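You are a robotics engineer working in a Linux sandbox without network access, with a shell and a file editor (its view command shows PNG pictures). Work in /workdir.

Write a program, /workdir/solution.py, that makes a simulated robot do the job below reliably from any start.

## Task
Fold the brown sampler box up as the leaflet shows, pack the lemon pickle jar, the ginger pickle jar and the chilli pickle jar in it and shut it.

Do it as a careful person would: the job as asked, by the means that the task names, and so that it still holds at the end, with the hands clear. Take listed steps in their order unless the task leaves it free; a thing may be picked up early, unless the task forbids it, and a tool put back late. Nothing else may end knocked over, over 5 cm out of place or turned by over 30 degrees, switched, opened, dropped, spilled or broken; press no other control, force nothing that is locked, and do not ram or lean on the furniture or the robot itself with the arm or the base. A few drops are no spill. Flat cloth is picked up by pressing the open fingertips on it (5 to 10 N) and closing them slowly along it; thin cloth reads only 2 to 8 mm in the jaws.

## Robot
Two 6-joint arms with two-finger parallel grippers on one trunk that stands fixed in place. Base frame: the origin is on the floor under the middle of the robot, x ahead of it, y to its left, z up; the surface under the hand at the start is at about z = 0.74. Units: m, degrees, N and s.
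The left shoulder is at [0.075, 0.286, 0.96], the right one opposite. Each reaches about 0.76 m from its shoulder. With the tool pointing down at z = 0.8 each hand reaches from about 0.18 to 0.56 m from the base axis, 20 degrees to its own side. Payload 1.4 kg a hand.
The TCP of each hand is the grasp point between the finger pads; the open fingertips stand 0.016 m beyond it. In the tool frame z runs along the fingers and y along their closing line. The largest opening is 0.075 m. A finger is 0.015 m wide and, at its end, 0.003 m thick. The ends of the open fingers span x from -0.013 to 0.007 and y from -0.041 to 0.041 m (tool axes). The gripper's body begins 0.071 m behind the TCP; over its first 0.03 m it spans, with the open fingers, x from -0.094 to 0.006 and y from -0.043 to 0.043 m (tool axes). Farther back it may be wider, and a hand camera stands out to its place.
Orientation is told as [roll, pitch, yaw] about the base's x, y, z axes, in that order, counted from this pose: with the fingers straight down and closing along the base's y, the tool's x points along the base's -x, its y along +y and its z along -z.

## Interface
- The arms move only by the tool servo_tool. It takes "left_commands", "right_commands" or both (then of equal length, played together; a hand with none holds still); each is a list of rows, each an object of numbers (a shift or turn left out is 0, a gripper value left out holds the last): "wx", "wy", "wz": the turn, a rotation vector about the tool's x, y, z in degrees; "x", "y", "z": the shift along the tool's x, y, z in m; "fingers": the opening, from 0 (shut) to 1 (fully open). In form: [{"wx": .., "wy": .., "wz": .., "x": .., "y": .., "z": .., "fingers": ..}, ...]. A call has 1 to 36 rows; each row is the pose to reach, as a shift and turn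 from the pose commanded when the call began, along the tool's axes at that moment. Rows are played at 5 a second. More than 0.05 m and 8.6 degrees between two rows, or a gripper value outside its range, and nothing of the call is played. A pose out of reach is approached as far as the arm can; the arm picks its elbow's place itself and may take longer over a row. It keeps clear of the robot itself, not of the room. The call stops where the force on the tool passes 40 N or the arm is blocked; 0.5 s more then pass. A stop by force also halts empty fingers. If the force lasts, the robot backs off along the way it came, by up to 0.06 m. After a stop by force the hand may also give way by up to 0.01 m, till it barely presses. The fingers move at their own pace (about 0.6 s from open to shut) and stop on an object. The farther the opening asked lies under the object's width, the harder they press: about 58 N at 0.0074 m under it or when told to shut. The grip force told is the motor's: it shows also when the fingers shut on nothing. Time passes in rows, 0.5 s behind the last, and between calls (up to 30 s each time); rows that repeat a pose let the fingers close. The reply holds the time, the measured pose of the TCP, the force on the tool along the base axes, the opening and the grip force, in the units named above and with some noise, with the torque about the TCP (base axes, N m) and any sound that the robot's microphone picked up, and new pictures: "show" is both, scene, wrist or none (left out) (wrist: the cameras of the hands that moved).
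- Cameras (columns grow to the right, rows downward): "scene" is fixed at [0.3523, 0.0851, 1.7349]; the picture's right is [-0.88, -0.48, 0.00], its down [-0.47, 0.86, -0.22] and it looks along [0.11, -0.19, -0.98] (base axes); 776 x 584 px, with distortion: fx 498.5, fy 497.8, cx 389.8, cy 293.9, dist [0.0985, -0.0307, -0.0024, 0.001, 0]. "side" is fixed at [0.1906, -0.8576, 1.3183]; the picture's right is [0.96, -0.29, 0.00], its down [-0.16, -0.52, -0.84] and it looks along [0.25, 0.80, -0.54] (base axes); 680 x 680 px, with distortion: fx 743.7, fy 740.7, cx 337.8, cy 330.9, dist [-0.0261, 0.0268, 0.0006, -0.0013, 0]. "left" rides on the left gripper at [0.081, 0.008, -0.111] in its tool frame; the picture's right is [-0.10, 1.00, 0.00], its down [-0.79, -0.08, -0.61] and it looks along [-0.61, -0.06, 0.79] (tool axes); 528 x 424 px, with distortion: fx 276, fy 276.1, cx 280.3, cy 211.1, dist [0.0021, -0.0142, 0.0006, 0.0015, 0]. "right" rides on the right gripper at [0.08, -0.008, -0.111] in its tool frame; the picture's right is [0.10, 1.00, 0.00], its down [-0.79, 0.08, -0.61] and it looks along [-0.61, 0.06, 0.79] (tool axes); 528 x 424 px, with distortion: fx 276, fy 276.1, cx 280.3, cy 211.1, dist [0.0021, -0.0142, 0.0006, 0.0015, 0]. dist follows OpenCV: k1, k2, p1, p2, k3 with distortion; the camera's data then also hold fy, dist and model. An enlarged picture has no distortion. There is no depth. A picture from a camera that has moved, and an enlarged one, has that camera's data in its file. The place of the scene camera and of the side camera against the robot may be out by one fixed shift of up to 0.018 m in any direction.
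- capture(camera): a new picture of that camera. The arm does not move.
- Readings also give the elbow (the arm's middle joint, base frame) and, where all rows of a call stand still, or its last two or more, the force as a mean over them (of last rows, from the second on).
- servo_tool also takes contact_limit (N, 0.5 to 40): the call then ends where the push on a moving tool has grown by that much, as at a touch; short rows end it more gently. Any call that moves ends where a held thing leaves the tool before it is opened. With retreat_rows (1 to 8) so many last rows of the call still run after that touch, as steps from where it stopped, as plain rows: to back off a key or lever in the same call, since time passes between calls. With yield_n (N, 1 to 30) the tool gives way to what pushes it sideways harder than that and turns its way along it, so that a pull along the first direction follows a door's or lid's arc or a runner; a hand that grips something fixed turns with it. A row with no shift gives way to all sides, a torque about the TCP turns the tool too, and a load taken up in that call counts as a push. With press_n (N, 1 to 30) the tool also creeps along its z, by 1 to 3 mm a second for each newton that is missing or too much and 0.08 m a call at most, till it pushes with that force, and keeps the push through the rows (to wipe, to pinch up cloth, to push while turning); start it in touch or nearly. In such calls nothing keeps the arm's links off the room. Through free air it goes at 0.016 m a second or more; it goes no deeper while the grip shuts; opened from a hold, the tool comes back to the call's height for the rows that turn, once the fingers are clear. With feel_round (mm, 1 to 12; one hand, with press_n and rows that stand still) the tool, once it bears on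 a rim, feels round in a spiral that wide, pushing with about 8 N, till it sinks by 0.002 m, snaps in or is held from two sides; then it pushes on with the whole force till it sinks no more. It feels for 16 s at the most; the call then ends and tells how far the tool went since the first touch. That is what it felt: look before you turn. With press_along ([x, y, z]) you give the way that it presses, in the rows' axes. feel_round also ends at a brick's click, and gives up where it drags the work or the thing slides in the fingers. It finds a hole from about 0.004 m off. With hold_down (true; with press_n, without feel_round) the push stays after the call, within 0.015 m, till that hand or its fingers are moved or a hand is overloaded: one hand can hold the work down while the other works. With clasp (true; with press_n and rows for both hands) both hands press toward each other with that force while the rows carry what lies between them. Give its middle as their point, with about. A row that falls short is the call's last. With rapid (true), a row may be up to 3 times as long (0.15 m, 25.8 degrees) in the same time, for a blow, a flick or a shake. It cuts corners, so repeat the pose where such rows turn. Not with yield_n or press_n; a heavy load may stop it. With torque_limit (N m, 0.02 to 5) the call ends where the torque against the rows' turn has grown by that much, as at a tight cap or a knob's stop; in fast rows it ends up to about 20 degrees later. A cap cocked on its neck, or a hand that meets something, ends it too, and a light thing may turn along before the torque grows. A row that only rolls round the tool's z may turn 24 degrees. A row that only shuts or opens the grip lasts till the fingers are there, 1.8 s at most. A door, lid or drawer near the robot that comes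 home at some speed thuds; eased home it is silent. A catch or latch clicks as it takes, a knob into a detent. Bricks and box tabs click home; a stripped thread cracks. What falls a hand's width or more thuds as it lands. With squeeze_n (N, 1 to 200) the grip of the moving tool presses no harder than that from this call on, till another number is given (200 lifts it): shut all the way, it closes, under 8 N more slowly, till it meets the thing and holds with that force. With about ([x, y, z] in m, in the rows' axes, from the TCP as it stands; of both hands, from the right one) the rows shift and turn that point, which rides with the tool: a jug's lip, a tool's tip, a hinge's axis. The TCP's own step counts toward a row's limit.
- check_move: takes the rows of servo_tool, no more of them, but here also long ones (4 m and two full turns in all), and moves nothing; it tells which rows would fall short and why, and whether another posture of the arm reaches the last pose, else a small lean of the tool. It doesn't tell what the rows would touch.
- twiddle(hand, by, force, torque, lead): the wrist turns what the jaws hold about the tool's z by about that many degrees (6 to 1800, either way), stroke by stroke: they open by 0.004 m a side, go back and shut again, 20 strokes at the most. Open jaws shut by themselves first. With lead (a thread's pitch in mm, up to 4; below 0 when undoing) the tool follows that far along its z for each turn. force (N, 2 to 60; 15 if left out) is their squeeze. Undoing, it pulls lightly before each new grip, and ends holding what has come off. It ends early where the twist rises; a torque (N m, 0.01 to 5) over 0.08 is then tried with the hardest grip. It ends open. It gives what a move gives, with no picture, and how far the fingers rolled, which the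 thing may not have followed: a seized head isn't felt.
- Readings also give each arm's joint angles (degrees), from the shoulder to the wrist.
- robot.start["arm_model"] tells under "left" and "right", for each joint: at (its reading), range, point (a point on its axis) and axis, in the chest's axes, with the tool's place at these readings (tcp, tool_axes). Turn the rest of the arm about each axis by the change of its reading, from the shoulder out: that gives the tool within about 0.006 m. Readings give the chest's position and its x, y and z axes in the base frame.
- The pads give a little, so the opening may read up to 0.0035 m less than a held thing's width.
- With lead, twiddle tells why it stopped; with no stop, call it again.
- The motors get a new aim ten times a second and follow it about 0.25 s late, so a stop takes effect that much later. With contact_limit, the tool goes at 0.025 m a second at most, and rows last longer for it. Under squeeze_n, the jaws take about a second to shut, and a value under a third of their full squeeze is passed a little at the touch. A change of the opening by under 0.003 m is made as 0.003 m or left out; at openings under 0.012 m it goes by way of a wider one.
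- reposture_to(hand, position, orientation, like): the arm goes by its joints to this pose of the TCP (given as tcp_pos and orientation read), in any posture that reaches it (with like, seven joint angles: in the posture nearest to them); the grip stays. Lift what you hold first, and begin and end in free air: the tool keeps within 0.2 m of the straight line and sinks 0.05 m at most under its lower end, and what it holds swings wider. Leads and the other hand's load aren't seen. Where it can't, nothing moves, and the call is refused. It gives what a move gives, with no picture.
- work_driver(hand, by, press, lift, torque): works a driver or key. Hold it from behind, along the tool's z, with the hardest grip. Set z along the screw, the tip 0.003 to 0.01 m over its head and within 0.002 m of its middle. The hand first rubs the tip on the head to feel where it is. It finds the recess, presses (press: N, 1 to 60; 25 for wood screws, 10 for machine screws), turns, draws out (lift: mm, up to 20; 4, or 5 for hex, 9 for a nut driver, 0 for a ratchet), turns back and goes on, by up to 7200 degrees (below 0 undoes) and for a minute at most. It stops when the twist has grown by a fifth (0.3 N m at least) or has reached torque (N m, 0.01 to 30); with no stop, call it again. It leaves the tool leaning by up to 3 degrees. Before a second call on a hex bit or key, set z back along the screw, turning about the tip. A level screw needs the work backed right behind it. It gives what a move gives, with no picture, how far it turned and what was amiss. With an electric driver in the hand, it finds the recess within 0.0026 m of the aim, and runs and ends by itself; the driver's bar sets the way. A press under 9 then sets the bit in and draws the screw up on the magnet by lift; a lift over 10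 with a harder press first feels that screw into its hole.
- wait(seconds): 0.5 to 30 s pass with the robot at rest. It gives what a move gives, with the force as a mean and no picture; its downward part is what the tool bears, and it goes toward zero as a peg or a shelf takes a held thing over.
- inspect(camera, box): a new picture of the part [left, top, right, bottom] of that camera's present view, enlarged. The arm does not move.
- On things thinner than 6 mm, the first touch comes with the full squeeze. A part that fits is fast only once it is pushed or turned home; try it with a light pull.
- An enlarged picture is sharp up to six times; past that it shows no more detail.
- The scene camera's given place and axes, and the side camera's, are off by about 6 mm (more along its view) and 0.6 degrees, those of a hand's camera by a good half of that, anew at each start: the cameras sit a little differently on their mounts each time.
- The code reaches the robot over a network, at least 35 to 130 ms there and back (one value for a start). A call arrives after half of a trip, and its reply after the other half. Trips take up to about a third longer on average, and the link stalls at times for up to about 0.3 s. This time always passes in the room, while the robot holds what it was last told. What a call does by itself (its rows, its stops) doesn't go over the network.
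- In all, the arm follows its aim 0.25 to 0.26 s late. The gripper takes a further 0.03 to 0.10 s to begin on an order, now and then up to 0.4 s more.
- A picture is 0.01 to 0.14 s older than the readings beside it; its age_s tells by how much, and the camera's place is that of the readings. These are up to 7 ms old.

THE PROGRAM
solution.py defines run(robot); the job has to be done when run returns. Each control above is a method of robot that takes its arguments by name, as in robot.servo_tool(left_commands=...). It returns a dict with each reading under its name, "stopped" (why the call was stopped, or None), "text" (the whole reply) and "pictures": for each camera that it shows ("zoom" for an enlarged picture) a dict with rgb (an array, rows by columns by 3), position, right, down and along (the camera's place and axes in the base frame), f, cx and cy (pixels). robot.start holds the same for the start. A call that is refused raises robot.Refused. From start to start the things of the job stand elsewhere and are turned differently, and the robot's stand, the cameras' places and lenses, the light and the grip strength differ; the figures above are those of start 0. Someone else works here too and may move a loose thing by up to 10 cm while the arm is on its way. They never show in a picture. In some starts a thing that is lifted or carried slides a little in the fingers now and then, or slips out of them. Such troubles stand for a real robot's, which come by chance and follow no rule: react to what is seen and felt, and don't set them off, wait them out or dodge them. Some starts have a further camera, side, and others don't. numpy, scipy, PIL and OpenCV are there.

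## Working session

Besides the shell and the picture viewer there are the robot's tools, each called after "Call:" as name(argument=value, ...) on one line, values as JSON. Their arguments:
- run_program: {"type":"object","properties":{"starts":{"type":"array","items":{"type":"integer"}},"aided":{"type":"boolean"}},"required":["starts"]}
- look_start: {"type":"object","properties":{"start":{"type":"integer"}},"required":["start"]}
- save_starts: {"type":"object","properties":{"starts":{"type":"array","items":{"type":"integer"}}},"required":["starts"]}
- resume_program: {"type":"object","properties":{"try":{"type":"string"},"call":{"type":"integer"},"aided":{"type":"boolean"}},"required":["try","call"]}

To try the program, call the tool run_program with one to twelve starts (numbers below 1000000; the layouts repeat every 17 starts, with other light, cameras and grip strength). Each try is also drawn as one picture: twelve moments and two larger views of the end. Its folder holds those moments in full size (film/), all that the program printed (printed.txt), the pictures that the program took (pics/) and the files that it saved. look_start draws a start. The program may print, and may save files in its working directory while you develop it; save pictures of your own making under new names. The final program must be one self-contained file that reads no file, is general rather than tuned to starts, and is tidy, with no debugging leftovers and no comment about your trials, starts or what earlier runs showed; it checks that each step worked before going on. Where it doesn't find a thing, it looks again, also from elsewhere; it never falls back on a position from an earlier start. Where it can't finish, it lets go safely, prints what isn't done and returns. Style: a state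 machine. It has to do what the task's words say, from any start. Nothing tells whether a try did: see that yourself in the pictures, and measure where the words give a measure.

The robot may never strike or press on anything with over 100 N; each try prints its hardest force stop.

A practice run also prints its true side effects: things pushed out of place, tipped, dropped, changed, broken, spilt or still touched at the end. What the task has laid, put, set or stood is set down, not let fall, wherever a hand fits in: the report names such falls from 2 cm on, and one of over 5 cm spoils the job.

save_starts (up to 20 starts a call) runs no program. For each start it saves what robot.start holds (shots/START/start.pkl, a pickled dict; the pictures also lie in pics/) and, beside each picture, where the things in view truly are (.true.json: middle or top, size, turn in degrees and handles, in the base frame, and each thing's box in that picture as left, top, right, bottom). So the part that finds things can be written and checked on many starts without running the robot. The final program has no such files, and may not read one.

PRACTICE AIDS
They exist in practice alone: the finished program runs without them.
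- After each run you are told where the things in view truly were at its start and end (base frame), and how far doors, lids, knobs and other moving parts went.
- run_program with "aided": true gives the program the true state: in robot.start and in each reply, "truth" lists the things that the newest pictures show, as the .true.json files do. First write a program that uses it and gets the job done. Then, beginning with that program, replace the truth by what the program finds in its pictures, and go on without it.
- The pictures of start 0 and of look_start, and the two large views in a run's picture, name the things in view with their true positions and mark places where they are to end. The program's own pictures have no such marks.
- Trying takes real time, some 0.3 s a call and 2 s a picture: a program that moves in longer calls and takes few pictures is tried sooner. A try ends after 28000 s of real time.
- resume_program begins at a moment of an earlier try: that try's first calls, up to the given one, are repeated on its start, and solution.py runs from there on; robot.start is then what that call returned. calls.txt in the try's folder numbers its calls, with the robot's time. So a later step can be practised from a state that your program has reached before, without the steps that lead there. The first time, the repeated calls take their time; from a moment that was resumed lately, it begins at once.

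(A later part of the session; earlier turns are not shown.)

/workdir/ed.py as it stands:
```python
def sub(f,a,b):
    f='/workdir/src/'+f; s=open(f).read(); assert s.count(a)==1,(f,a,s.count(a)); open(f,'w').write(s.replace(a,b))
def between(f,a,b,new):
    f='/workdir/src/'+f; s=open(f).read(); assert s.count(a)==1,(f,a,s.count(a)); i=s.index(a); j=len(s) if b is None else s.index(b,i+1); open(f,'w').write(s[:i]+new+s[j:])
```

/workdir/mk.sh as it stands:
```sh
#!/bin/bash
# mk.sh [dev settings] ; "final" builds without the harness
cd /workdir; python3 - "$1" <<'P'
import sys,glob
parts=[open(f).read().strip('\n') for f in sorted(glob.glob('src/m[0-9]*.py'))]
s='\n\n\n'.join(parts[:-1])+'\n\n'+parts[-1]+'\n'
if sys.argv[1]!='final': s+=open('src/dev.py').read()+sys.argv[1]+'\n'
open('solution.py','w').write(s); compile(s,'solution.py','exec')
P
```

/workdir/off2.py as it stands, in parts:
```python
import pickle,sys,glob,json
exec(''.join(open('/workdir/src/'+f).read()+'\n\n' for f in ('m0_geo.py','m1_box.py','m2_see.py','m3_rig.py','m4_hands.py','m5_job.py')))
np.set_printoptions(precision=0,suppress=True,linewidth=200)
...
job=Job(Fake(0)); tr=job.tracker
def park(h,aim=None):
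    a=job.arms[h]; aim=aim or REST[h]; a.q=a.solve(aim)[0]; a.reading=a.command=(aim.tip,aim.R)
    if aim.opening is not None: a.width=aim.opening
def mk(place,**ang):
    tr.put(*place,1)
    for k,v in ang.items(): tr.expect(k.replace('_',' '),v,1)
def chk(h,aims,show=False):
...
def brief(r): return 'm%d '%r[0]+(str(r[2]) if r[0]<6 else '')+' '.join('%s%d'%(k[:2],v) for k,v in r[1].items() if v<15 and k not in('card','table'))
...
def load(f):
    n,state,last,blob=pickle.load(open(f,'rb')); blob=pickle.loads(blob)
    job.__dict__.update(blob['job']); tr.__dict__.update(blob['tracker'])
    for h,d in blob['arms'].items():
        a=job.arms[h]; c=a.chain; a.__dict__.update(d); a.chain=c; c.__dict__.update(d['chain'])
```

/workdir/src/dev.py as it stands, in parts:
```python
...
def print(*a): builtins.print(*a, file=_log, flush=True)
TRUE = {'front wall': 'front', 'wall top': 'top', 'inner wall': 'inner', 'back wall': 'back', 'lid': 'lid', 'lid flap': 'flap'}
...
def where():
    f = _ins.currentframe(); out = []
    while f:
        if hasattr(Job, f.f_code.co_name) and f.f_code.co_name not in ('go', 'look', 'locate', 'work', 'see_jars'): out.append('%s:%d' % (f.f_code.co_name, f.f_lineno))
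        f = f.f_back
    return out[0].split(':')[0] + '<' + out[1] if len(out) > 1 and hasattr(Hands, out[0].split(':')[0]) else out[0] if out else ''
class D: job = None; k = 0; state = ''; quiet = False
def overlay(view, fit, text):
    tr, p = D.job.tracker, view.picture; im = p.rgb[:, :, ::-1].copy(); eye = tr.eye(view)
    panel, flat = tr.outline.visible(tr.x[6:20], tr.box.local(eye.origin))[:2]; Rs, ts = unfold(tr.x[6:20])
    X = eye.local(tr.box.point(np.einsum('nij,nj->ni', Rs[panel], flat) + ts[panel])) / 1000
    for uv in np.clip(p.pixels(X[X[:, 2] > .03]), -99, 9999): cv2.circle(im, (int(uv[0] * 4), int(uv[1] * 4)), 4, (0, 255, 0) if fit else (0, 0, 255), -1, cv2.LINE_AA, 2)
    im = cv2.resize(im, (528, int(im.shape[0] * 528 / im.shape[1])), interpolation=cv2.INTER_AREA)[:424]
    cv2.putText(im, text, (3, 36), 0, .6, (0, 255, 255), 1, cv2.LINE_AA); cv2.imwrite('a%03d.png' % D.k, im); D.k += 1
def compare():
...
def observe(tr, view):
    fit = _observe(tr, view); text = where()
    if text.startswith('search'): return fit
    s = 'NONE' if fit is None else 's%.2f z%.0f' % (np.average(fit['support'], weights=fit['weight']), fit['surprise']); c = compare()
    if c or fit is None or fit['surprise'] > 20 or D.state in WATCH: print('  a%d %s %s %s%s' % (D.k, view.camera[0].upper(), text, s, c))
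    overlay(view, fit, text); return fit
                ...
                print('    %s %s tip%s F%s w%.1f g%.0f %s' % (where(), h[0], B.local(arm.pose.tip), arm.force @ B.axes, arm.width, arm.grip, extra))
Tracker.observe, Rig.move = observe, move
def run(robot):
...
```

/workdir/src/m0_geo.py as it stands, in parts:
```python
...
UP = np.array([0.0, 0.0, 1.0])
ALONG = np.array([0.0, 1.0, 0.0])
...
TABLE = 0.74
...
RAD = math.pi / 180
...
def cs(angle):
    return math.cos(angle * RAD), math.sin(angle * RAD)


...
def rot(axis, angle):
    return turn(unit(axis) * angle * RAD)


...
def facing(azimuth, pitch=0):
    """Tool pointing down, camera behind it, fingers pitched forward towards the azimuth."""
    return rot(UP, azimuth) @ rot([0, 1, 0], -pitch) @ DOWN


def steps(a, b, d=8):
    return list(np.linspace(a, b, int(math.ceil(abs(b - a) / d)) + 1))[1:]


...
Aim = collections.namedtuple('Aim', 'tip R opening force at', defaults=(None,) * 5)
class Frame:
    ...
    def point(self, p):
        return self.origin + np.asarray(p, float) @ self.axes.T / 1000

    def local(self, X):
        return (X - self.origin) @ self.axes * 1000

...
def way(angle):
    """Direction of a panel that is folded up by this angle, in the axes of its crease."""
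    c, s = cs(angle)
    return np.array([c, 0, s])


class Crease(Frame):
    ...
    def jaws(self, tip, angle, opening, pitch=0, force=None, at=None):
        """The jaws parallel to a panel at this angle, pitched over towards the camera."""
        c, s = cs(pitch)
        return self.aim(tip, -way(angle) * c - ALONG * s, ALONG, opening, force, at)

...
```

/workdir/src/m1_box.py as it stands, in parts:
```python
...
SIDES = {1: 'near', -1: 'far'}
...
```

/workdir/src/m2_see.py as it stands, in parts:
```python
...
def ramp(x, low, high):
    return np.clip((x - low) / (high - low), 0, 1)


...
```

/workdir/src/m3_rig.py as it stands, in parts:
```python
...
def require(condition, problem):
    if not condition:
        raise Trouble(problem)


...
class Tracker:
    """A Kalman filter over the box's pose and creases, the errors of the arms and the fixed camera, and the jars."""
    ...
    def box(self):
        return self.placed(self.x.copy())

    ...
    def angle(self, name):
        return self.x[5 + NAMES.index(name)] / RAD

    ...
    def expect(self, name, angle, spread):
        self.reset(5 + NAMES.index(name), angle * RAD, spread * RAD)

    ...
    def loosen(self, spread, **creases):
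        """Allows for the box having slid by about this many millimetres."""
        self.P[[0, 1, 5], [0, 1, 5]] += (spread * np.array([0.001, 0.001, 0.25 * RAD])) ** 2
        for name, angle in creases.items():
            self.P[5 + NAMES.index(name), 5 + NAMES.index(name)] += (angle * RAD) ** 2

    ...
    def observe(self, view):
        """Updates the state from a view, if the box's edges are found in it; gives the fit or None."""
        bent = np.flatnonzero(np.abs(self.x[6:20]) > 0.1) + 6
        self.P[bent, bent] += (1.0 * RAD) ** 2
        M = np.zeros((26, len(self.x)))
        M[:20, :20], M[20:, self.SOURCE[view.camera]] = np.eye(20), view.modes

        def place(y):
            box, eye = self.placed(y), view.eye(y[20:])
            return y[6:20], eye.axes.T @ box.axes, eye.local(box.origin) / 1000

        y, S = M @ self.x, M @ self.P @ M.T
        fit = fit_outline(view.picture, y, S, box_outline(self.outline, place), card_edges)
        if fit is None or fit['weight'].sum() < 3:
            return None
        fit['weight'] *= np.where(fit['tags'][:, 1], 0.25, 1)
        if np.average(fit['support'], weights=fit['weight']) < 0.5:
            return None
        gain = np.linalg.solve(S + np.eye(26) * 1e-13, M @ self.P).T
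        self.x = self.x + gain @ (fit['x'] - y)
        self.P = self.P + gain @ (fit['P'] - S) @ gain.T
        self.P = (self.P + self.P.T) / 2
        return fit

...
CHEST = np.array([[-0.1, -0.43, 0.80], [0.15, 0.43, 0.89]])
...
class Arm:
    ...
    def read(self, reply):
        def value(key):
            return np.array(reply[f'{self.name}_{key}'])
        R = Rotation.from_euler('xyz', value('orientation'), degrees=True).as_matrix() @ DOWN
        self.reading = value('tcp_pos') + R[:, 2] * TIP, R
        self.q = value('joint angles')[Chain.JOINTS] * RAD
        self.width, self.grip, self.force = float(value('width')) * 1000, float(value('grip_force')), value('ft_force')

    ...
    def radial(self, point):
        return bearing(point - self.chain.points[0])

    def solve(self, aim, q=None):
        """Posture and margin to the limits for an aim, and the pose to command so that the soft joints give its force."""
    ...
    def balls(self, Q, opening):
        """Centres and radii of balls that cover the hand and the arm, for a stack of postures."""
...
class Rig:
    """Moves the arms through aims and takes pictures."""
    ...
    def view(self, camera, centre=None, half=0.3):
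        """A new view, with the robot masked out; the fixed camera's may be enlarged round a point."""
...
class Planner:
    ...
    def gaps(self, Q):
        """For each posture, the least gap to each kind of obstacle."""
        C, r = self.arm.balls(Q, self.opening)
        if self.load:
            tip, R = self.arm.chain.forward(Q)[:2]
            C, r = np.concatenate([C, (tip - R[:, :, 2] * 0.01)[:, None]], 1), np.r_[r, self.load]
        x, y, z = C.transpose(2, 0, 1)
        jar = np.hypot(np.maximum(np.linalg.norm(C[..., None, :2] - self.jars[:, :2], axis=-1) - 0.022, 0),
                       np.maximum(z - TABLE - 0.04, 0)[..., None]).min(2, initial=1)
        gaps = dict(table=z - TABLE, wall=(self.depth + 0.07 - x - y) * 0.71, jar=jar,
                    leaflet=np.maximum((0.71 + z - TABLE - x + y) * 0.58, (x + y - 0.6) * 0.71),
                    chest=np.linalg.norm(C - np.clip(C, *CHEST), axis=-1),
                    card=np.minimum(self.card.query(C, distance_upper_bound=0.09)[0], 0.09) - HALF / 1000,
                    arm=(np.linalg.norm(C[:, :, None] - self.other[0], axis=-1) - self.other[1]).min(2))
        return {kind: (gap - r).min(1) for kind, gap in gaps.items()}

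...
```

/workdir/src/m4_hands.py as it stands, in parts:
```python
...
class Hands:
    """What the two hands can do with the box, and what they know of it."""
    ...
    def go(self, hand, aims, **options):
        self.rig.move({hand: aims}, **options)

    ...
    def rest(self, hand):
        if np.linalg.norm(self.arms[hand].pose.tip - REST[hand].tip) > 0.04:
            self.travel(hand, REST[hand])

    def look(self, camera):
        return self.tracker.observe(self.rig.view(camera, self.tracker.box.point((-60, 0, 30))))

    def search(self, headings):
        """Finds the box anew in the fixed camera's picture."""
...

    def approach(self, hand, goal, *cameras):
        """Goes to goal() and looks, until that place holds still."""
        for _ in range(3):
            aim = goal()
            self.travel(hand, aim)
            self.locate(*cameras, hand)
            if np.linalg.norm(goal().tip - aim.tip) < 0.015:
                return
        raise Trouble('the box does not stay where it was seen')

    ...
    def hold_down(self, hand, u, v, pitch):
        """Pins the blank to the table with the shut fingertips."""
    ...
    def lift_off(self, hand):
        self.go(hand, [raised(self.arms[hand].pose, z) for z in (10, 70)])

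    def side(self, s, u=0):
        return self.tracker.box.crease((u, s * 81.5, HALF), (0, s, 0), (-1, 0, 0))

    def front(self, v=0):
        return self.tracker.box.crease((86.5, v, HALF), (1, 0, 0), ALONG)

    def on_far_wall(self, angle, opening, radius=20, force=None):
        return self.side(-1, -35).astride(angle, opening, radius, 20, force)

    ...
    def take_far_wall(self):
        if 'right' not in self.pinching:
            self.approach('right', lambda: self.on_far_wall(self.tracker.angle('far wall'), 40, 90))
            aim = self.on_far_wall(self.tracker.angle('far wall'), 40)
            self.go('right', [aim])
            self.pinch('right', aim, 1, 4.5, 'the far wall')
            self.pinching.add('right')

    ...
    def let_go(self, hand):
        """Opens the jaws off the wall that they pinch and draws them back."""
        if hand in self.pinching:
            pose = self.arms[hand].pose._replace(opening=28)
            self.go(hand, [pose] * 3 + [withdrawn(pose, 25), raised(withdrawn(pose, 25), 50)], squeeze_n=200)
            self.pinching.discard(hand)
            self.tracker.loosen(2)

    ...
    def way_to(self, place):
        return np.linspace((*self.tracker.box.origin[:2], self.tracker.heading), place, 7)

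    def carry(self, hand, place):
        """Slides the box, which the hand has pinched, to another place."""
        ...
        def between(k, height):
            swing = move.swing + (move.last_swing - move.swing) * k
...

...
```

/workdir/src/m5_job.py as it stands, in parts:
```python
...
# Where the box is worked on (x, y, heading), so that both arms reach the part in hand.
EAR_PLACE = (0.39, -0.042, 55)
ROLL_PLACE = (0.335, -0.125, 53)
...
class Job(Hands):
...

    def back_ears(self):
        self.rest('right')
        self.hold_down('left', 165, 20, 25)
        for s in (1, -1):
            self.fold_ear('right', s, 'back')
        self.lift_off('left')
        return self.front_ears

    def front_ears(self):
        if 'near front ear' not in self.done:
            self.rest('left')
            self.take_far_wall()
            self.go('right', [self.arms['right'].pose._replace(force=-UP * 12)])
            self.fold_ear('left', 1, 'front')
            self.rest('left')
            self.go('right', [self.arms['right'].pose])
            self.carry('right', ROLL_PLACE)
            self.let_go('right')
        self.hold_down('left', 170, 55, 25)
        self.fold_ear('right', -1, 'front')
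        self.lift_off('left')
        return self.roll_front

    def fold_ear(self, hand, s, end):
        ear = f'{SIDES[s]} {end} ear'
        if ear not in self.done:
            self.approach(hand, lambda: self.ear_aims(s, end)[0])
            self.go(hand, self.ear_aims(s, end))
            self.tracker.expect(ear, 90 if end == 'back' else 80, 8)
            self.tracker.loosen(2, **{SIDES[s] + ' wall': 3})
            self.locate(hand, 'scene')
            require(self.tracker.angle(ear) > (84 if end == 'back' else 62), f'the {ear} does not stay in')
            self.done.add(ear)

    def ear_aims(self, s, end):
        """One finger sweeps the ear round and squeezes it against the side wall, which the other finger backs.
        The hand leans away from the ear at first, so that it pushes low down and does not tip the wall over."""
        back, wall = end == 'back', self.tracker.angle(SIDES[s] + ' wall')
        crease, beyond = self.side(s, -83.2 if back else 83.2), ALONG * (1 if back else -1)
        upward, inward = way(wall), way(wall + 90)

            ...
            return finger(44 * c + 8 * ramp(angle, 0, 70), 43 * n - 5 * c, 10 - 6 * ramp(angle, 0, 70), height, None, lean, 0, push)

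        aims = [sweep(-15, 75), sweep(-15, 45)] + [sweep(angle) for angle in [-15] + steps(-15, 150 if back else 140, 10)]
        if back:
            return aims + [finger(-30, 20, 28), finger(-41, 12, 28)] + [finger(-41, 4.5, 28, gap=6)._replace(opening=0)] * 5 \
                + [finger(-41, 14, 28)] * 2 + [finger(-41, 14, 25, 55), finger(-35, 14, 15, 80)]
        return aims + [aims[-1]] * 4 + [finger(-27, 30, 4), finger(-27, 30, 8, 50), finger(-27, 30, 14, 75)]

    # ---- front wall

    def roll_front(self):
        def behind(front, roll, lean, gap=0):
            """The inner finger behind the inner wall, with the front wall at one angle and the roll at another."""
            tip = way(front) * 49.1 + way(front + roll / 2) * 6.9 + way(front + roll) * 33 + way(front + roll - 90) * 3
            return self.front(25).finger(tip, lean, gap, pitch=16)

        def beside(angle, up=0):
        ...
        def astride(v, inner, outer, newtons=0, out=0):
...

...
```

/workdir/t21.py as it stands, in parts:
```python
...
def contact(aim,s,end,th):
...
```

```bash
cd /workdir; cat > t22.py <<'E'
exec(open('t21.py').read().split('for W in')[0])
def aims(s,wall,p0,p1a,p1b,ymax,lean0,yend):
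    crease, beyond = job.side(s, -83.2), ALONG
    upward, inward = way(wall), way(wall + 90)
    def finger(along, inside, pitch, height=24, gap=None, lean=86, yaw=0, force=None):
        tip, gap = upward * height + inward * inside + beyond * along, max(0, inside + 12) if gap is None else gap
        c, n = cs(pitch)
        fingers, swing = -way(lean) * c - ALONG * n, rot(np.cross(beyond, inward), yaw)
        aim = crease.aim(tip, fingers, swing @ ALONG, gap, force, tip)
        return aim._replace(tip=aim.tip + aim.R[:, 1] * np.sign(aim.R[:, 1] @ crease.axes[:, 0]) * gap / 2000)
    def sweep(angle, height=26):
        c, n = cs(angle)
        lean, push = np.interp(angle, (20, 80), (lean0, 86)), (inward * c - beyond * n) * 2.5 * ramp(angle, 0, 60)
        yaw, gap = np.interp(angle, (0, 50, 60, yend), (0, ymax, ymax, 0)), np.interp(angle, (20, 75, 100, 150), (0, 58, 57, 36))
        return finger(45 * c + 12 * ramp(angle, 50, 100), np.interp(angle, (70, 150), (45, 40)) * n - 5 * c, np.interp(angle,(p1a,p1b),(p0,28)), height, gap, lean, yaw, push)
    return [sweep(-15, 75), sweep(-15, 45)] + [sweep(angle) for angle in [-15] + steps(-15, 150, 10)]
for s,cands in ((1,[(0,30,100,50,62,100),(0,20,80,50,62,100),(0,30,100,35,62,100),(8,30,100,50,65,100),(0,30,100,50,70,100)]),(-1,[(28,0,100,0,62,100),(28,0,100,30,66,100),(28,0,100,45,70,100),(20,0,50,45,66,100),(35,50,100,30,66,100)])):
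  for c in cands:
    W=80; mk(EAR_PLACE,near_wall=W,far_wall=W); park('right'); tip=tr.box.point((165,20,3)); park('left',Aim(tip,facing(job.arms['left'].radial(tip),25),0))
    A=aims(s,W,*c); print(s,c,brief(chk('right',A)),'|',' '.join(contact(a,s,'back',W+4) for a in A[3:15]))
    if s==1: print('      chest',[chk('right',[a])[1]['chest'] for a in A])
print('far front by left')
for place in (EAR_PLACE,ROLL_PLACE):
  for up,pit in ((-35,15),(-35,25),(-52,15),(-52,25)):
    mk(place,near_wall=80,far_wall=86); park('right',job.side(-1,up).astride(86,0,20,20)); B=tr.box
    A=[B.aim((83.2+46*cs(a)[0],-84+44*cs(a)[1]-6,h),(0,-cs(pit)[1],-cs(pit)[0]),(0,1,0),0) for a,h in [(-20,75),(-20,28)]+[(a,28) for a in range(0,131,10)]+[(130,75)]]
    print(place,up,pit,brief(chk('left',A)))
E
python3 t22.py
```

```text
1 (0, 30, 100, 50, 62, 100) m33 ch-20 | -7:0.51 2:0.54 11:0.55 22:0.55 33:0.51 44:0.68 55:0.57 68:0.87 85:0.14 94:-0.10 100:-0.20 105:-0.26
      chest [4, -5, -20, -20, -18, -2, 12, 22, 29, 31, 36, 42, 46, 44, 31, 34, 36, 37, 37, 35]
1 (0, 20, 80, 50, 62, 100) m26 ch-20 | -7:0.51 2:0.54 11:0.55 22:0.55 33:0.51 44:0.44 54:0.61 66:0.41 79:0.30 90:0.00 98:-0.15 105:-0.26
      chest [4, -5, -20, -20, -18, -2, 9, 15, 20, 24, 28, 28, 32, 37, 31, 34, 36, 37, 37, 35]
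1 (0, 30, 100, 35, 62, 100) m33 ch-20 | -7:0.51 1:0.53 11:0.84 24:0.81 36:0.74 52:2.07 67:1.04 79:0.38 88:0.04 94:-0.09 99:-0.18 105:-0.26
      chest [4, -5, -20, -20, -19, -8, 10, 22, 29, 35, 39, 43, 47, 40, 31, 34, 36, 37, 37, 35]
1 (8, 30, 100, 50, 65, 100) m30 ch-20 | -7:0.49 2:0.52 12:0.54 22:0.53 33:0.50 44:0.44 54:0.61 66:0.40 83:0.21 93:-0.07 99:-0.20 105:-0.26
      chest [-1, -15, -20, -20, -20, -6, 8, 17, 23, 26, 32, 37, 42, 42, 31, 34, 36, 37, 37, 35]
1 (0, 30, 100, 50, 70, 100) m33 ch-16 | -7:0.50 2:0.81 12:0.84 23:0.83 34:0.76 45:0.64 55:0.51 68:0.84 85:0.14 94:-0.10 100:-0.20 105:-0.26
      chest [14, 3, -16, -15, -6, 14, 31, 38, 39, 35, 39, 44, 46, 44, 31, 34, 36, 37, 37, 35]
-1 (28, 0, 100, 0, 62, 100) m37  | -6:0.47 2:0.48 11:0.49 25:0.95 39:0.81 54:0.60 67:0.53 76:0.29 83:0.12 91:-0.01 97:-0.13 105:-0.26
-1 (28, 0, 100, 30, 66, 100) m42  | -6:0.64 2:0.48 12:0.50 22:0.50 33:0.92 46:0.77 59:0.56 70:0.35 82:0.20 91:-0.01 98:-0.16 105:-0.26
-1 (28, 0, 100, 45, 70, 100) m46  | -6:0.63 3:0.68 12:0.50 23:0.50 33:0.47 44:0.42 54:0.35 66:0.43 79:0.19 90:-0.01 98:-0.16 105:-0.26
-1 (20, 0, 50, 45, 66, 100) m33  | -7:0.47 2:0.50 12:0.51 22:0.51 33:0.48 44:0.42 54:0.35 66:0.43 79:0.19 90:-0.01 98:-0.16 105:-0.26
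-1 (35, 50, 100, 30, 66, 100) m46  | -6:0.58 3:0.48 12:0.49 22:0.49 32:0.46 44:0.82 57:0.61 69:0.38 80:0.17 90:0.01 97:-0.15 105:-0.26
far front by left
(0.39, -0.042, 55) -35 15 m-99 [31. 84.  2. 78. 89. -3.]ar-22
(0.39, -0.042, 55) -35 25 m38 ar-20
(0.39, -0.042, 55) -52 15 m-99 [31. 84.  2. 78. 89. -3.]ar-6
(0.39, -0.042, 55) -52 25 m38 ar-4
(0.335, -0.125, 53) -35 15 m-99 [42. 69. 33. 60. 91.  5.]ar-23
(0.335, -0.125, 53) -35 25 m30 ar-20
(0.335, -0.125, 53) -52 15 m-99 [42. 69. 33. 60. 91.  5.]ar-6
(0.335, -0.125, 53) -52 25 m30 ar-4
```

```bash
cd /workdir; cat > /tmp/e.py <<'E'
exec(open('/workdir/ed.py').read())
between('m5_job.py',"    def back_ears(self):","    # ---- front wall",'''    def back_ears(self):
        self.rest('right')
        self.hold_down('left', 165, 20, 25)
        for s in SIDES:
            self.fold_ear('right', f'{SIDES[s]} back ear', lambda: self.back_ear_aims(s), 84)
        self.lift_off('left')
        return self.front_ears

    def front_ears(self):
        self.rest('left')
        self.take_far_wall()
        self.go('right', [self.on_far_wall(84, 0, force=-UP * 12)])
        self.tracker.expect('far wall', 84, 2)
        self.fold_ear('left', 'near front ear', self.near_front_ear_aims, 62)
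        self.fold_ear('left', 'far front ear', self.far_front_ear_aims, 62)
        self.go('right', [self.on_far_wall(84, 0)])
        return self.roll_front

    def fold_ear(self, hand, ear, aims, least):
        if ear not in self.done:
            self.approach(hand, lambda: aims()[0])
            self.go(hand, aims())
            self.tracker.loosen(2, **{ear.split()[0] + ' wall': 6})
            require(self.measure(ear, (least + 8, 50, 10), hand, 'scene') > least, f'the {ear} does not stay in')
            self.done.add(ear)

    def at_ear(self, s, end, along, inside, height=26, gap=0, lean=86, pitch=0, yaw=0, push=(0, 0)):
        """The inner fingertip, told from the hinge of an ear at the back (end -1) or the front (end 1)."""
        wall, crease, beyond = self.tracker.angle(SIDES[s] + ' wall'), self.side(s, end * 83.2), ALONG * -end
        inward, (c, n) = way(wall + 90), cs(pitch)
        tip = way(wall) * height + inward * inside + beyond * along
        aim = crease.aim(tip, -way(lean) * c - ALONG * n, rot(np.cross(beyond, inward), yaw) @ ALONG, gap, beyond * push[0] + inward * push[1], tip)
        return aim._replace(tip=aim.tip + aim.R[:, 1] * np.sign(aim.R[:, 1] @ crease.axes[:, 0]) * gap / 2000)

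    def back_ear_aims(self, s):
        """One finger sweeps the ear round and squeezes it against the side wall, which the other finger backs.
        The hand leans away from the ear at first, so that it pushes low down and does not tip the wall over."""
        def sweep(angle, height=26):
            c, n = cs(angle)
            return self.at_ear(s, -1, 45 * c + 12 * ramp(angle, 50, 100), np.interp(angle, (70, 150), (45, 40)) * n - 5 * c, height,
                               np.interp(angle, (20, 75, 100, 150), (0, 58, 57, 36)), np.interp(angle, (20, 80), (66, 86)),
                               np.interp(angle, (20, 80), (10 - 10 * s, 28)), 48 * ramp(angle, 100, 60), np.array([-n, c]) * 2.5 * ramp(angle, 0, 60))

        def astride(along, inside, gap, pitch=28, height=24):
            return self.at_ear(s, -1, along, inside, height, gap, pitch=pitch)

        return [sweep(-25, 75), sweep(-25, 45)] + [sweep(angle) for angle in [-25] + steps(-25, 150, 10)] \\
            + [astride(-30, 20, 32), astride(-41, 12, 24)] + [astride(-41, 4.5, 6)._replace(opening=0)] * 5 \\
            + [astride(-41, 14, 26)] * 2 + [astride(-41, 14, 26, 25, 55), astride(-35, 14, 26, 15, 80)]

    def near_front_ear_aims(self):
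        def sweep(angle, height=26):
            c, n = cs(angle)
            inside = 43 * n - 5 * c
            return self.at_ear(1, 1, 44 * c + 8 * ramp(angle, 0, 70), inside, height, max(0, inside + 12), np.interp(angle, (30, 110), (60, 86)),
                               10 - 6 * ramp(angle, 0, 70), 0, np.array([-n, c]) * 2.5 * ramp(angle, 0, 60))

        return [sweep(-20, 75), sweep(-20, 45)] + [sweep(angle) for angle in [-20] + steps(-20, 140, 10) + [140] * 4] \\
            + [self.at_ear(1, 1, -27, 30, height, 42, pitch=pitch) for height, pitch in ((26, 4), (50, 8), (75, 14))]

    def far_front_ear_aims(self):
        """The shut fingers draw the ear in, while the other hand holds its wall."""
        def sweep(angle, height=30):
            c, n = cs(angle)
            return self.front(-83 + 46 * n - 14 * max(c, 0)).jaws((46 * c - 3.3, 0, height), 75, 0, 22)

        return [sweep(-15, 80), sweep(-15, 50)] + [sweep(angle) for angle in [-15] + steps(-15, 128, 10) + [128] * 4 + steps(128, 105)] + [sweep(105, 85)]

''')
sub('m4_hands.py',"return self.side(-1, -35).astride(angle, opening, radius, 20, force)","return self.side(-1, -42).astride(angle, opening, radius, 24, force)")
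E
python3 /tmp/e.py; cat > t21.py <<'E'
exec(open('off2.py').read())
def edge(pts): return np.vstack([np.linspace(a,b,12) for a,b in zip(pts,pts[1:])])
FO=np.vstack([edge(np.array(p,float)) for p in ([(6,3,0),(5,8.3,-21),(5,14,-36),(5,20,-51)],[(-13,2.5,0),(-24.3,3,-16),(-38,4,-38),(-50,4,-55)],[(6,0,0),(6,0,-51)],[(-13,0,0),(-24.3,0,-16),(-38,0,-38),(-50,0,-55)])])
def contact(aim,s,end,th,both=False):
    cr=job.side(s,-83.2 if end=='back' else 83.2); b=ALONG*(1 if end=='back' else -1); sg=np.sign(aim.R[:,1]@cr.axes[:,0])
    out=[]
    for side in (-sg,sg):
        P=cr.local(aim.tip+((FO+[0,aim.opening/2,0])*[1,side,1]/1000)@aim.R.T); out.append((P@way(th),P@b,P@way(th+90),P[:,2].min()+1.5))
    if both: out[0]=[np.r_[a,b] for a,b in zip(*out)]
    h,al,ins,_=out[0]; r=np.hypot(al,ins); ok=(r<57)&(h<np.minimum(48.5,48.5-(r-36)*.476)); a=np.degrees(np.arctan2(ins,al)+1.5/r); a[a<-90]+=360
    h2,al2,ins2,z2=out[1]; m=(h2<48.5)&(al2<0); clear=-ins2[m].max()-1.5 if m.any() else 99
    if both: m=(h<48.5)&(al<0); clear=ins[m].min()-1.5 if m.any() else 99
    if not ok.any(): return '-'
    k=np.argmax(np.where(ok,a,-999)); return '%.0f:%.1f%s%s'%(a[k],h[k]*math.cos(a[k]*RAD)/r[k],'' if clear>4 else ' W%.0f'%clear,'' if z2>9 else ' z%.0f'%z2)
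for W in (80,70):
  for hand,s,end in (('right',1,'back'),('right',-1,'back'),('left',1,'front'),('left',-1,'front')):
    mk(EAR_PLACE,near_wall=W,far_wall=W); park('left'); park('right')
    if hand=='left': park('right',job.on_far_wall(84,0))
    else:
        tip=tr.box.point((165,20,3)); park('left',Aim(tip,facing(job.arms['left'].radial(tip),25),0))
    A=job.back_ear_aims(s) if end=='back' else job.near_front_ear_aims() if s==1 else job.far_front_ear_aims(); ff=hand=='left' and s<0
    print(W,s,end,brief(chk(hand,A)),'|',' '.join(contact(a,s,end,84 if ff else W+2,ff) for a in A[2:22]))
E
python3 t21.py
```

```text
80 1 back m26 ch-15 | -21:0.5 -12:0.6 -3:0.6 6:0.6 16:0.6 25:0.5 35:0.8 45:0.6 56:0.6 67:0.4 80:0.3 90:-0.0 98:-0.2 105:-0.2 114:-0.4 123:-0.5 133:-0.6 142:-0.7 150:-0.8 157:-0.6
80 -1 back m31 le-3 | -21:0.5 -12:0.6 -3:0.6 6:0.6 16:0.6 26:0.5 35:0.5 45:0.4 54:0.3 66:0.4 79:0.2 90:-0.0 98:-0.2 105:-0.2 114:-0.4 123:-0.5 133:-0.6 142:-0.7 150:-0.8 157:-0.6
80 1 front m22  | -24:0.6 -13:0.6 -2:0.7 9:0.7 20:0.6 31:0.6 41:0.5 51:0.7 61:0.5 70:0.3 80:0.2 91:-0.0 101:-0.2 110:-0.3 120:-0.5 129:-0.6 138:-0.5 138:-0.5 138:-0.5 138:-0.5
80 -1 front m-99 [26. 78. 14. 68. 73. -3.] | -12:0.8 -4:0.8 7:1.1 18:1.0 29:0.9 40:0.7 51:0.6 61:0.4 70:0.3 79:0.1 87:0.0 95:-0.0 106:-0.2 118:-0.4 129:-0.5 140:-0.6 140:-0.6 140:-0.6 140:-0.6 140:-0.6
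70 1 back m26 ch-22 | -21:0.5 -12:0.5 -2:1.0 8:1.0 18:1.0 28:0.9 38:0.7 48:0.6 56:0.6 67:0.4 81:0.2 90:0.0 97:-0.1 104:-0.2 113:-0.3 122:-0.4 131:-0.5 140:-0.6 149:-0.6 155:-0.6
70 -1 back m30 le-10 | -20:0.8 -11:0.8 -2:0.9 7:0.8 16:0.5 26:0.5 36:0.5 46:0.4 55:0.3 66:0.4 79:0.3 90:0.0 97:-0.1 104:-0.2 113:-0.3 122:-0.4 131:-0.5 140:-0.6 149:-0.6 155:-0.6
70 1 front m22  | -24:0.6 -12:1.3 -0:1.4 11:1.3 22:1.1 33:1.0 44:0.8 54:0.6 63:0.4 71:0.3 81:0.1 91:-0.0 100:-0.2 110:-0.2 119:-0.3 129:-0.4 138:-0.5 138:-0.5 138:-0.5 138:-0.5
70 -1 front m-99 [26. 78. 14. 68. 73. -3.] | -12:0.8 -4:0.8 7:1.1 18:1.0 29:0.9 40:0.7 51:0.6 61:0.4 70:0.3 79:0.1 87:0.0 95:-0.0 106:-0.2 118:-0.4 129:-0.5 140:-0.6 140:-0.6 140:-0.6 140:-0.6 140:-0.6
```

```bash
cd /workdir; cat > t22.py <<'E'
exec(open('t21.py').read().split('for W in')[0])
mk(EAR_PLACE,near_wall=80,far_wall=80)
for s,k in ((1,'chest'),(-1,'leaflet')):
    A=job.back_ear_aims(s); print(k,[chk('right',[a])[1][k] for a in A[:16]])
    a=job.arms['right']; q=a.solve(A[2])[0]; C,r=a.balls(q[None],0); C=C[0]
    g=np.linalg.norm(C-np.clip(C,*CHEST),axis=-1)-r if s>0 else (0.71+C[:,2]-TABLE-C[:,0]+C[:,1])*.58-r
    i=np.argmin(g); print(i,len(r),C[i]*1000,r[i])
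for place in (EAR_PLACE,ROLL_PLACE):
  mk(place,near_wall=80,far_wall=84); park('right',job.on_far_wall(84,0))
  for lean,p0,p1 in ((75,32,22),(80,32,25),(75,35,28)):
    def sweep(angle, height=30):
        c, n = cs(angle)
        return job.front(-83 + 46 * n - 14 * max(c, 0)).jaws((46 * c - 3.3, 0, height), lean, 0, np.interp(angle,(0,90),(p0,p1)))
    A=[sweep(-15, 80), sweep(-15, 50)] + [sweep(angle) for angle in [-15] + steps(-15, 128, 10)]
    print(place,lean,p0,p1,brief(chk('left',A)),' '.join(contact(a,-1,'front',84,True) for a in A[2:22:2]+A[-1:]))
E
python3 t22.py
```

```text
chest [-15, -10, -13, -8, -2, 4, 12, 19, 23, 25, 28, 30, 29, 32, 37, 31]
40 41 [174.  40. 911.] 0.045
leaflet [20, 7, -1, 5, 12, 19, 27, 37, 46, 54, 61, 66, 74, 76, 77, 80]
40 41 [ 512. -292.  911.] 0.045
(0.39, -0.042, 55) 75 32 22 m52  -9:0.7 11:1.0 32:0.8 52:0.5 71:0.3 87:0.0 106:-0.2 129:-0.5 140:-0.6
(0.39, -0.042, 55) 80 32 25 m54  -9:1.1 13:1.1 34:0.8 54:0.5 72:0.2 88:0.0 107:-0.2 130:-0.5 140:-0.6
(0.39, -0.042, 55) 75 35 28 m59  -7:0.9 12:1.0 33:0.8 53:0.5 71:0.2 88:0.0 105:-0.2 128:-0.5 139:-0.6
(0.335, -0.125, 53) 75 32 22 m53  -9:0.7 11:1.0 32:0.8 52:0.5 71:0.3 87:0.0 106:-0.2 129:-0.5 140:-0.6
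(0.335, -0.125, 53) 80 32 25 m52  -9:1.1 13:1.1 34:0.8 54:0.5 72:0.2 88:0.0 107:-0.2 130:-0.5 140:-0.6
(0.335, -0.125, 53) 75 35 28 m60  -7:0.9 12:1.0 33:0.8 53:0.5 71:0.2 88:0.0 105:-0.2 128:-0.5 139:-0.6
```

```bash
cd /workdir; cat > /tmp/e.py <<'E'
exec(open('/workdir/ed.py').read())
sub('m5_job.py',"np.interp(angle, (20, 80), (66, 86)),","np.interp(angle, (-20, 15, 30, 80), (79, 68, 68, 86)),")
sub('m5_job.py',"[sweep(-25, 75), sweep(-25, 45)] + [sweep(angle) for angle in [-25] + steps(-25, 150, 10)]","[sweep(-20, 75), sweep(-20, 45)] + [sweep(angle) for angle in [-20] + steps(-20, 150, 10)]")
sub('m5_job.py',"75, 0, 22)","75, 0, 32 - 10 * ramp(angle, 0, 90))")
sub('m5_job.py',"steps(-15, 128, 10) + [128] * 4 + steps(128, 105)","steps(-15, 125, 10) + [125] * 4 + steps(125, 105)")
sub('m4_hands.py',"    def approach(self, hand, goal, *cameras):",'''    def measure(self, crease, guesses, *cameras):
        """The angle of a crease that has been worked: of these guesses, the one that leads to the best fit."""
        tracker, views = self.tracker, [self.view(camera) for camera in cameras]
        before, results = (tracker.x, tracker.P), []
        for guess in guesses:
            tracker.x, tracker.P = before[0].copy(), before[1].copy()
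            tracker.expect(crease, guess, 10)
            scores = [fit['score'] for view in views if (fit := tracker.observe(view))]
            results.append((sum(scores), tracker.x, tracker.P))
        score, tracker.x, tracker.P = max(results, key=lambda result: result[0])
        if score <= 0:
            tracker.x, tracker.P = before
            self.search(tracker.heading + np.arange(-40, 41, 5))
            return self.measure(crease, guesses, *cameras)
        return tracker.angle(crease)

    def approach(self, hand, goal, *cameras):''')
sub('m4_hands.py',"""    def look(self, camera):
        return self.tracker.observe(self.rig.view(camera, self.tracker.box.point((-60, 0, 30))))
""","""    def view(self, camera):
        return self.rig.view(camera, self.tracker.box.point((-60, 0, 30)))

    def look(self, camera):
        return self.tracker.observe(self.view(camera))
""")
sub('m3_rig.py',"""        fit['weight'] *= np.where""","""        fit['score'] = (fit['support'] - 0.4) @ fit['weight']
        fit['weight'] *= np.where""")
s=open('/workdir/src/dev.py').read()
s=s.replace("""    if text.startswith('search'): return fit
""","""    if text.startswith('search') or D.quiet: return fit
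""").replace("Tracker.observe, Rig.move = observe, move","""_measure = Hands.measure
def measure(job, crease, guesses, *cameras):
    tr = job.tracker; views = {c: job.view(c) for c in cameras}; T = {TRUE[n[18:]]: t['now'] for n, t in job.rig.robot.truth.items() if n[18:] in TRUE}
    keep = [(v.camera, {k: a for k, a in v.picture.__dict__.items() if k not in ('warmth', 'redness', 'light')}, v.carrier.origin, v.carrier.axes, v.mount, v.modes) for v in views.values()]
    pickle.dump((crease, guesses, tr.x, tr.P, keep, T), open('m%03d.pkl' % D.k, 'wb'))
    job.view, D.quiet = views.get, True
    try: r = _measure(job, crease, guesses, *cameras)
    finally: D.quiet = False; del job.view
    print('  a%d measure %s %.0f%s' % (D.k, crease, r, compare()))
    for v in views.values(): overlay(v, True, 'measure ' + crease)
    return r
Tracker.observe, Rig.move, Hands.measure = observe, move, measure""")
open('/workdir/src/dev.py','w').write(s)
E
python3 /tmp/e.py; python3 t21.py | head -4; ./mk.sh "WATCH={'back_ears':'','front_ears':'','roll_front':'hand','lock_front':'hand'};STOP='wings'"
```

```text
80 1 back m25 ch1 | -16:1.0 -7:0.6 2:0.6 12:0.6 22:0.6 32:0.5 42:0.4 53:0.6 64:0.4 78:0.3 88:0.0 97:-0.1 103:-0.2 113:-0.4 123:-0.5 132:-0.6 141:-0.7 150:-0.8 157:-0.6 169:-0.6
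80 -1 back m45  | -14:0.9 -6:0.8 3:0.6 12:0.6 22:0.5 32:0.5 42:0.4 52:0.3 62:0.5 76:0.2 88:0.0 97:-0.1 103:-0.2 113:-0.4 123:-0.5 132:-0.6 141:-0.7 150:-0.8 157:-0.6 169:-0.6
80 1 front m22  | -24:0.6 -13:0.6 -2:0.7 9:0.7 20:0.6 31:0.6 41:0.5 51:0.7 61:0.5 70:0.3 80:0.2 91:-0.0 101:-0.2 110:-0.3 120:-0.5 129:-0.6 138:-0.5 138:-0.5 138:-0.5 138:-0.5
80 -1 front m50  | -9:0.7 2:1.1 12:1.0 23:0.9 34:0.8 45:0.7 55:0.5 65:0.3 74:0.2 83:0.1 91:-0.0 101:-0.2 113:-0.3 125:-0.5 137:-0.6 137:-0.6 137:-0.6 137:-0.6 137:-0.6 129:-0.5
```

Call:
resume_program(try="081_start13", call=104, aided=true)

```text
start 13: the program ran to its end; ended at 209 s after 8 calls; force stops 0; side effects: sampler inner is still touched; picture: runs/082_start13/film.png
truly, at the start (base frame, m): brown sampler box middle [0.503, -0.16, 0.741], turned 155.0 degrees; lemon pickle jar middle [0.582, 0.055, 0.76], turned 112.0 degrees; brown sampler box inside top [0.503, -0.162, 0.743], turned 155.0 degrees; ginger pickle jar middle [0.44, 0.176, 0.76], turned 132.0 degrees; chilli pickle jar middle [0.687, -0.004, 0.76], turned 164.0 degrees; brown sampler box right side middle [0.407, -0.116, 0.741], turned to 0.0 degrees (shut 90.0, open 0.0); brown sampler box right back ear middle [0.361, -0.217, 0.741], turned to 0.0 degrees (shut 90.0, open 0.0); brown sampler box right front ear middle [0.454, -0.014, 0.741], turned to -0.0 degrees (shut 90.0, open 0.0); brown sampler box right lid wing middle [0.324, -0.32, 0.741], turned to 0.0 degrees (shut 90.0, open 0.0); brown sampler box back wall middle [0.457, -0.261, 0.741], turned to -0.0 degrees (shut 90.0, open 0.0); brown sampler box inner wall middle [0.573, -0.009, 0.741], turned to 0.0 degrees (shut 90.0, open 0.0); brown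 sampler box wall top middle [0.561, -0.034, 0.741], turned to -0.0 degrees (shut 90.0, open 0.0); brown sampler box lid middle [0.413, -0.358, 0.741], turned to 0.0 degrees (shut 90.0, open 0.0); brown sampler box front wall middle [0.55, -0.059, 0.741], turned to -0.0 degrees (shut 90.0, open 0.0); brown sampler box left side middle [0.6, -0.205, 0.741], turned to 0.0 degrees (shut 90.0, open 0.0); brown sampler box left back ear middle [0.553, -0.305, 0.741], turned to 0.0 degrees (shut 90.0, open 0.0)
truly, at the end (base frame, m): brown sampler box middle [0.383, -0.05, 0.742], turned 145.0 degrees; lemon pickle jar middle [0.592, 0.102, 0.76], turned 116.0 degrees; brown sampler box inside top [0.382, -0.052, 0.743], turned 145.0 degrees; ginger pickle jar middle [0.501, 0.171, 0.76], turned 134.0 degrees; chilli pickle jar middle [0.687, -0.004, 0.76], turned 164.0 degrees; brown sampler box inner wall middle [0.479, 0.086, 0.741], turned to 0.2 degrees (shut 90.0, open 0.0); brown sampler box wall top middle [0.463, 0.064, 0.741], turned to -0.1 degrees (shut 90.0, open 0.0); brown sampler box front wall middle [0.447, 0.041, 0.741], turned to -0.1 degrees (shut 90.0, open 0.0); brown sampler box right back ear middle [0.248, -0.091, 0.765], turned to -1.3 degrees (shut 90.0, open 0.0); brown sampler box right front ear middle [0.377, 0.092, 0.765], turned to -0.8 degrees (shut 90.0, open 0.0); brown sampler box left front ear middle [0.518, -0.008, 0.766], turned to -1.1 degrees (shut 90.0, open 0.0); brown sampler box right lid wing middle [0.177, -0.176, 0.742], turned to 1.3 degrees (shut 90.0, open 0.0); brown sampler box right side middle [0.312, -0.001, 0.766], turned to 78.7 degrees (shut 90.0, open 0.0); brown sampler box back wall middle [0.319, -0.141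, 0.742], turned to -0.1 degrees (shut 90.0, open 0.0); brown sampler box lid middle [0.258, -0.228, 0.742], turned to 0.0 degrees (shut 90.0, open 0.0); brown sampler box left side middle [0.453, -0.099, 0.766], turned to 80.9 degrees (shut 90.0, open 0.0)
truly, parts that move: brown sampler box right side turns from 90 (shut) to 0 (open) degrees: 0 at the start, 0 to 133.8 on the way, 78.7 at the end; brown sampler box right back ear turns from 90 (shut) to 0 (open) degrees: 0 at the start, -1.9 to 0.2 on the way, -1.3 at the end; brown sampler box right front ear turns from 90 (shut) to 0 (open) degrees: -0 at the start, -0.9 to -0 on the way, -0.8 at the end; brown sampler box right lid wing turns from 90 (shut) to 0 (open) degrees: 0 at the start, 0 to 1.4 on the way, 1.3 at the end; brown sampler box back wall turns from 90 (shut) to 0 (open) degrees: -0 at the start, -0.1 to 1.5 on the way, -0.1 at the end; brown sampler box inner wall turns from 90 (shut) to 0 (open) degrees: 0 at the start, 0 to 0.2 on the way, 0.2 at the end; brown sampler box wall top turns from 90 (shut) to 0 (open) degrees: -0 at the start, -0.1 to -0 on the way, -0.1 at the end; brown sampler box lid turns from 90 (shut) to 0 (open) degrees: 0 at the start, -0.3 to 1.5 on the way, 0 at the end
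```

```bash
cd /workdir; cat $(ls -d runs/* | tail -1)/log.txt
```

```text
resumed 0.0016 /workdir/runs/081_start13/snap104.pkl
== back_ears call 104 t195 cpu1
  a0 L approach<hold_down:1077 s0.70 z12 Fwa=81-5 Nwa=79-1 box(383 -50 55 t0) err(1 7 -0.4)
    hold_down<back_ears:1394 l tip[163.  27.   3.] F[-1. -0. 24.] w0.0 g33 
   ! travel<approach:1050 right hand OOR: row 21 (row 21: the arm would meet the robot's body; short by 0.011 m and 2.0 degrees)
TROUBLE a pose is out of reach [('back_ears', 1396), ('fold_ear', 1412), ('approach', 1050), ('travel', 997), ('go', 983)]
  a1 
  a2 
  a3 
END call 112 t209 cpu1
```

```bash
cd /workdir; cat > /tmp/e.py <<'E'
exec(open('/workdir/ed.py').read())
sub('m5_job.py',"EAR_PLACE = (0.39, -0.042, 55)","EAR_PLACE = (0.402, -0.05, 55)")
sub('m5_job.py',"np.interp(angle, (-20, 15, 30, 80), (79, 68, 68, 86)),","np.interp(angle, (-20, 15, 30, 80), (84, 70, 70, 86)),")
sub('m5_job.py',"""        self.rest('right')
        self.hold_down('left', 165, 20, 25)""","""        self.place_tray(EAR_PLACE)
        self.hold_down('left', 165, 20, 25)""")
sub('m5_job.py',"    def front_ears(self):",'''    def place_tray(self, place):
        """Brings the tray back to its place, should it have slid away."""
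        if np.abs((self.way_to(place)[0] - place) / (0.01, 0.012, 4)).max() > 1:
            self.take_far_wall()
            self.carry('right', place)
            self.let_go('right')

    def front_ears(self):''')
E
python3 /tmp/e.py; python3 t21.py | head -4;  cat > t22.py <<'E'
exec(open('t21.py').read().split('for W in')[0])
mk(EAR_PLACE,near_wall=80,far_wall=80)
for s,k in ((1,'chest'),(-1,'leaflet')):
    A=job.back_ear_aims(s); print(k,[chk('right',[a])[1][k] for a in A])
load('runs/081_start13/snap104.pkl'); A=job.back_ear_aims(1);print([chk('right',[a])[1]['chest'] for a in A])
E
python3 t22.py; cat src/dry.py
```

```text
80 1 back m25  | -13:1.1 -5:1.1 3:1.0 12:1.0 22:1.0 32:0.8 42:0.7 53:0.6 64:0.4 78:0.3 88:0.0 97:-0.1 103:-0.2 113:-0.4 123:-0.5 132:-0.6 141:-0.7 150:-0.8 157:-0.6 169:-0.6
80 -1 back m43  | -13:0.9 -5:0.8 3:0.9 12:0.6 22:0.5 32:0.5 42:0.4 52:0.3 62:0.5 76:0.2 88:0.0 97:-0.1 103:-0.2 113:-0.4 123:-0.5 132:-0.6 141:-0.7 150:-0.8 157:-0.6 169:-0.6
80 1 front m22  | -24:0.6 -13:0.6 -2:0.7 9:0.7 20:0.6 31:0.6 41:0.5 51:0.7 61:0.5 70:0.3 80:0.2 91:-0.0 101:-0.2 110:-0.3 120:-0.5 129:-0.6 138:-0.5 138:-0.5 138:-0.5 138:-0.5
80 -1 front m44  | -9:0.7 2:1.1 12:1.0 23:0.9 34:0.8 45:0.7 55:0.5 65:0.3 74:0.2 83:0.1 91:-0.0 101:-0.2 113:-0.3 125:-0.5 137:-0.6 137:-0.6 137:-0.6 137:-0.6 137:-0.6 129:-0.5
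chest [21, 23, 26, 25, 26, 29, 36, 33, 37, 40, 41, 41, 42, 48, 43, 46, 48, 49, 49, 47, 47, 50, 52, 52, 52, 52, 52, 51, 51, 49, 62]
leaflet [49, 36, 28, 26, 25, 26, 30, 33, 41, 49, 53, 61, 63, 65, 68, 70, 71, 71, 70, 68, 73, 74, 85, 85, 85, 85, 85, 74, 74, 88, 98]
[-4, -2, 2, 1, 2, 4, 10, 9, 12, 14, 15, 21, 21, 27, 21, 25, 27, 28, 28, 26, 27, 30, 31, 31, 31, 31, 31, 31, 31, 26, 40]
# offline dry run: perfect robot that teleports; reports joint margins and gaps per move
exec(open('/workdir/off2.py').read())
import inspect as _i
OFF=sum(open('/workdir/src/'+f).read().count('\n')+2 for f in ('m0_geo.py','m1_box.py','m2_see.py','m3_rig.py','m4_hands.py'))
def require(c,p): pass
def move(s,ways,**k):
    fr=[f for f in _i.stack() if hasattr(Job,f.function) and not hasattr(Hands,f.function)][0]
    for h,aims in ways.items():
        a=job.arms[h]; A=[x for x in aims if x.tip is not None]
        for x in aims:
            if x.opening is not None: a.width=max(x.opening,2)
        a.grip=30
        if not A: continue
        r=chk(h,[A[0]._replace(opening=a.width if A[0].opening is None else A[0].opening)]+A[1:]); park(h,A[-1]._replace(opening=None))
        if r[0]<6 or min(v for k,v in r[1].items() if k not in('card','table'))<12: print('  %s:%d %s %s'%(fr.function,fr.lineno-OFF,h[0],brief(r)))
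    s.heard='click'
Rig.move=move; Rig.wait=lambda s,t:None
Hands.travel=lambda s,h,goal,carrying=None: s.go(h,[goal])
Hands.see_jars=lambda s,c:set(LIDS); Hands.look=lambda s,c:True; Hands.search=lambda s,h:None
def dry(first,last,place,**ang):
    for n in NAMES[1:]: tr.expect(n,0,1)
    mk(place,**ang); job.done=set(); job.pinching=set(); st=getattr(job,first)
    for h in HANDS: park(h)
    while st:
        n=st.__name__; st=st()
        if n==last: break
WALLS=dict(near_wall=76,far_wall=76); EARS=dict(WALLS,near_back_ear=92,far_back_ear=92,near_front_ear=80,far_front_ear=80)
TRAY=dict(EARS,near_wall=90,far_wall=90,near_front_ear=90,far_front_ear=90,front=90,top=80,inner=100)
exec(sys.argv[1])
```

```bash
cd /workdir; cat > /tmp/e.py <<'E'
exec(open('/workdir/ed.py').read())
sub('m5_job.py',"(84, 70, 70, 86)),","(82, 67, 67, 86)),")
sub('m3_rig.py',"chest=np.linalg.norm(C - np.clip(C, *CHEST), axis=-1),","chest=np.linalg.norm(C - np.clip(C, *CHEST), axis=-1) - 0.25 * r,")
E
python3 /tmp/e.py; python3 t22.py | head -1;  ./mk.sh "WATCH={'back_ears':'','front_ears':'','roll_front':'hand','lock_front':'hand'};STOP='wings'"
```

```text
chest [12, 15, 17, 17, 18, 16, 18, 14, 19, 24, 27, 28, 31, 36, 38, 41, 43, 44, 44, 42, 42, 45, 47, 47, 47, 47, 47, 46, 46, 44, 57]
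```

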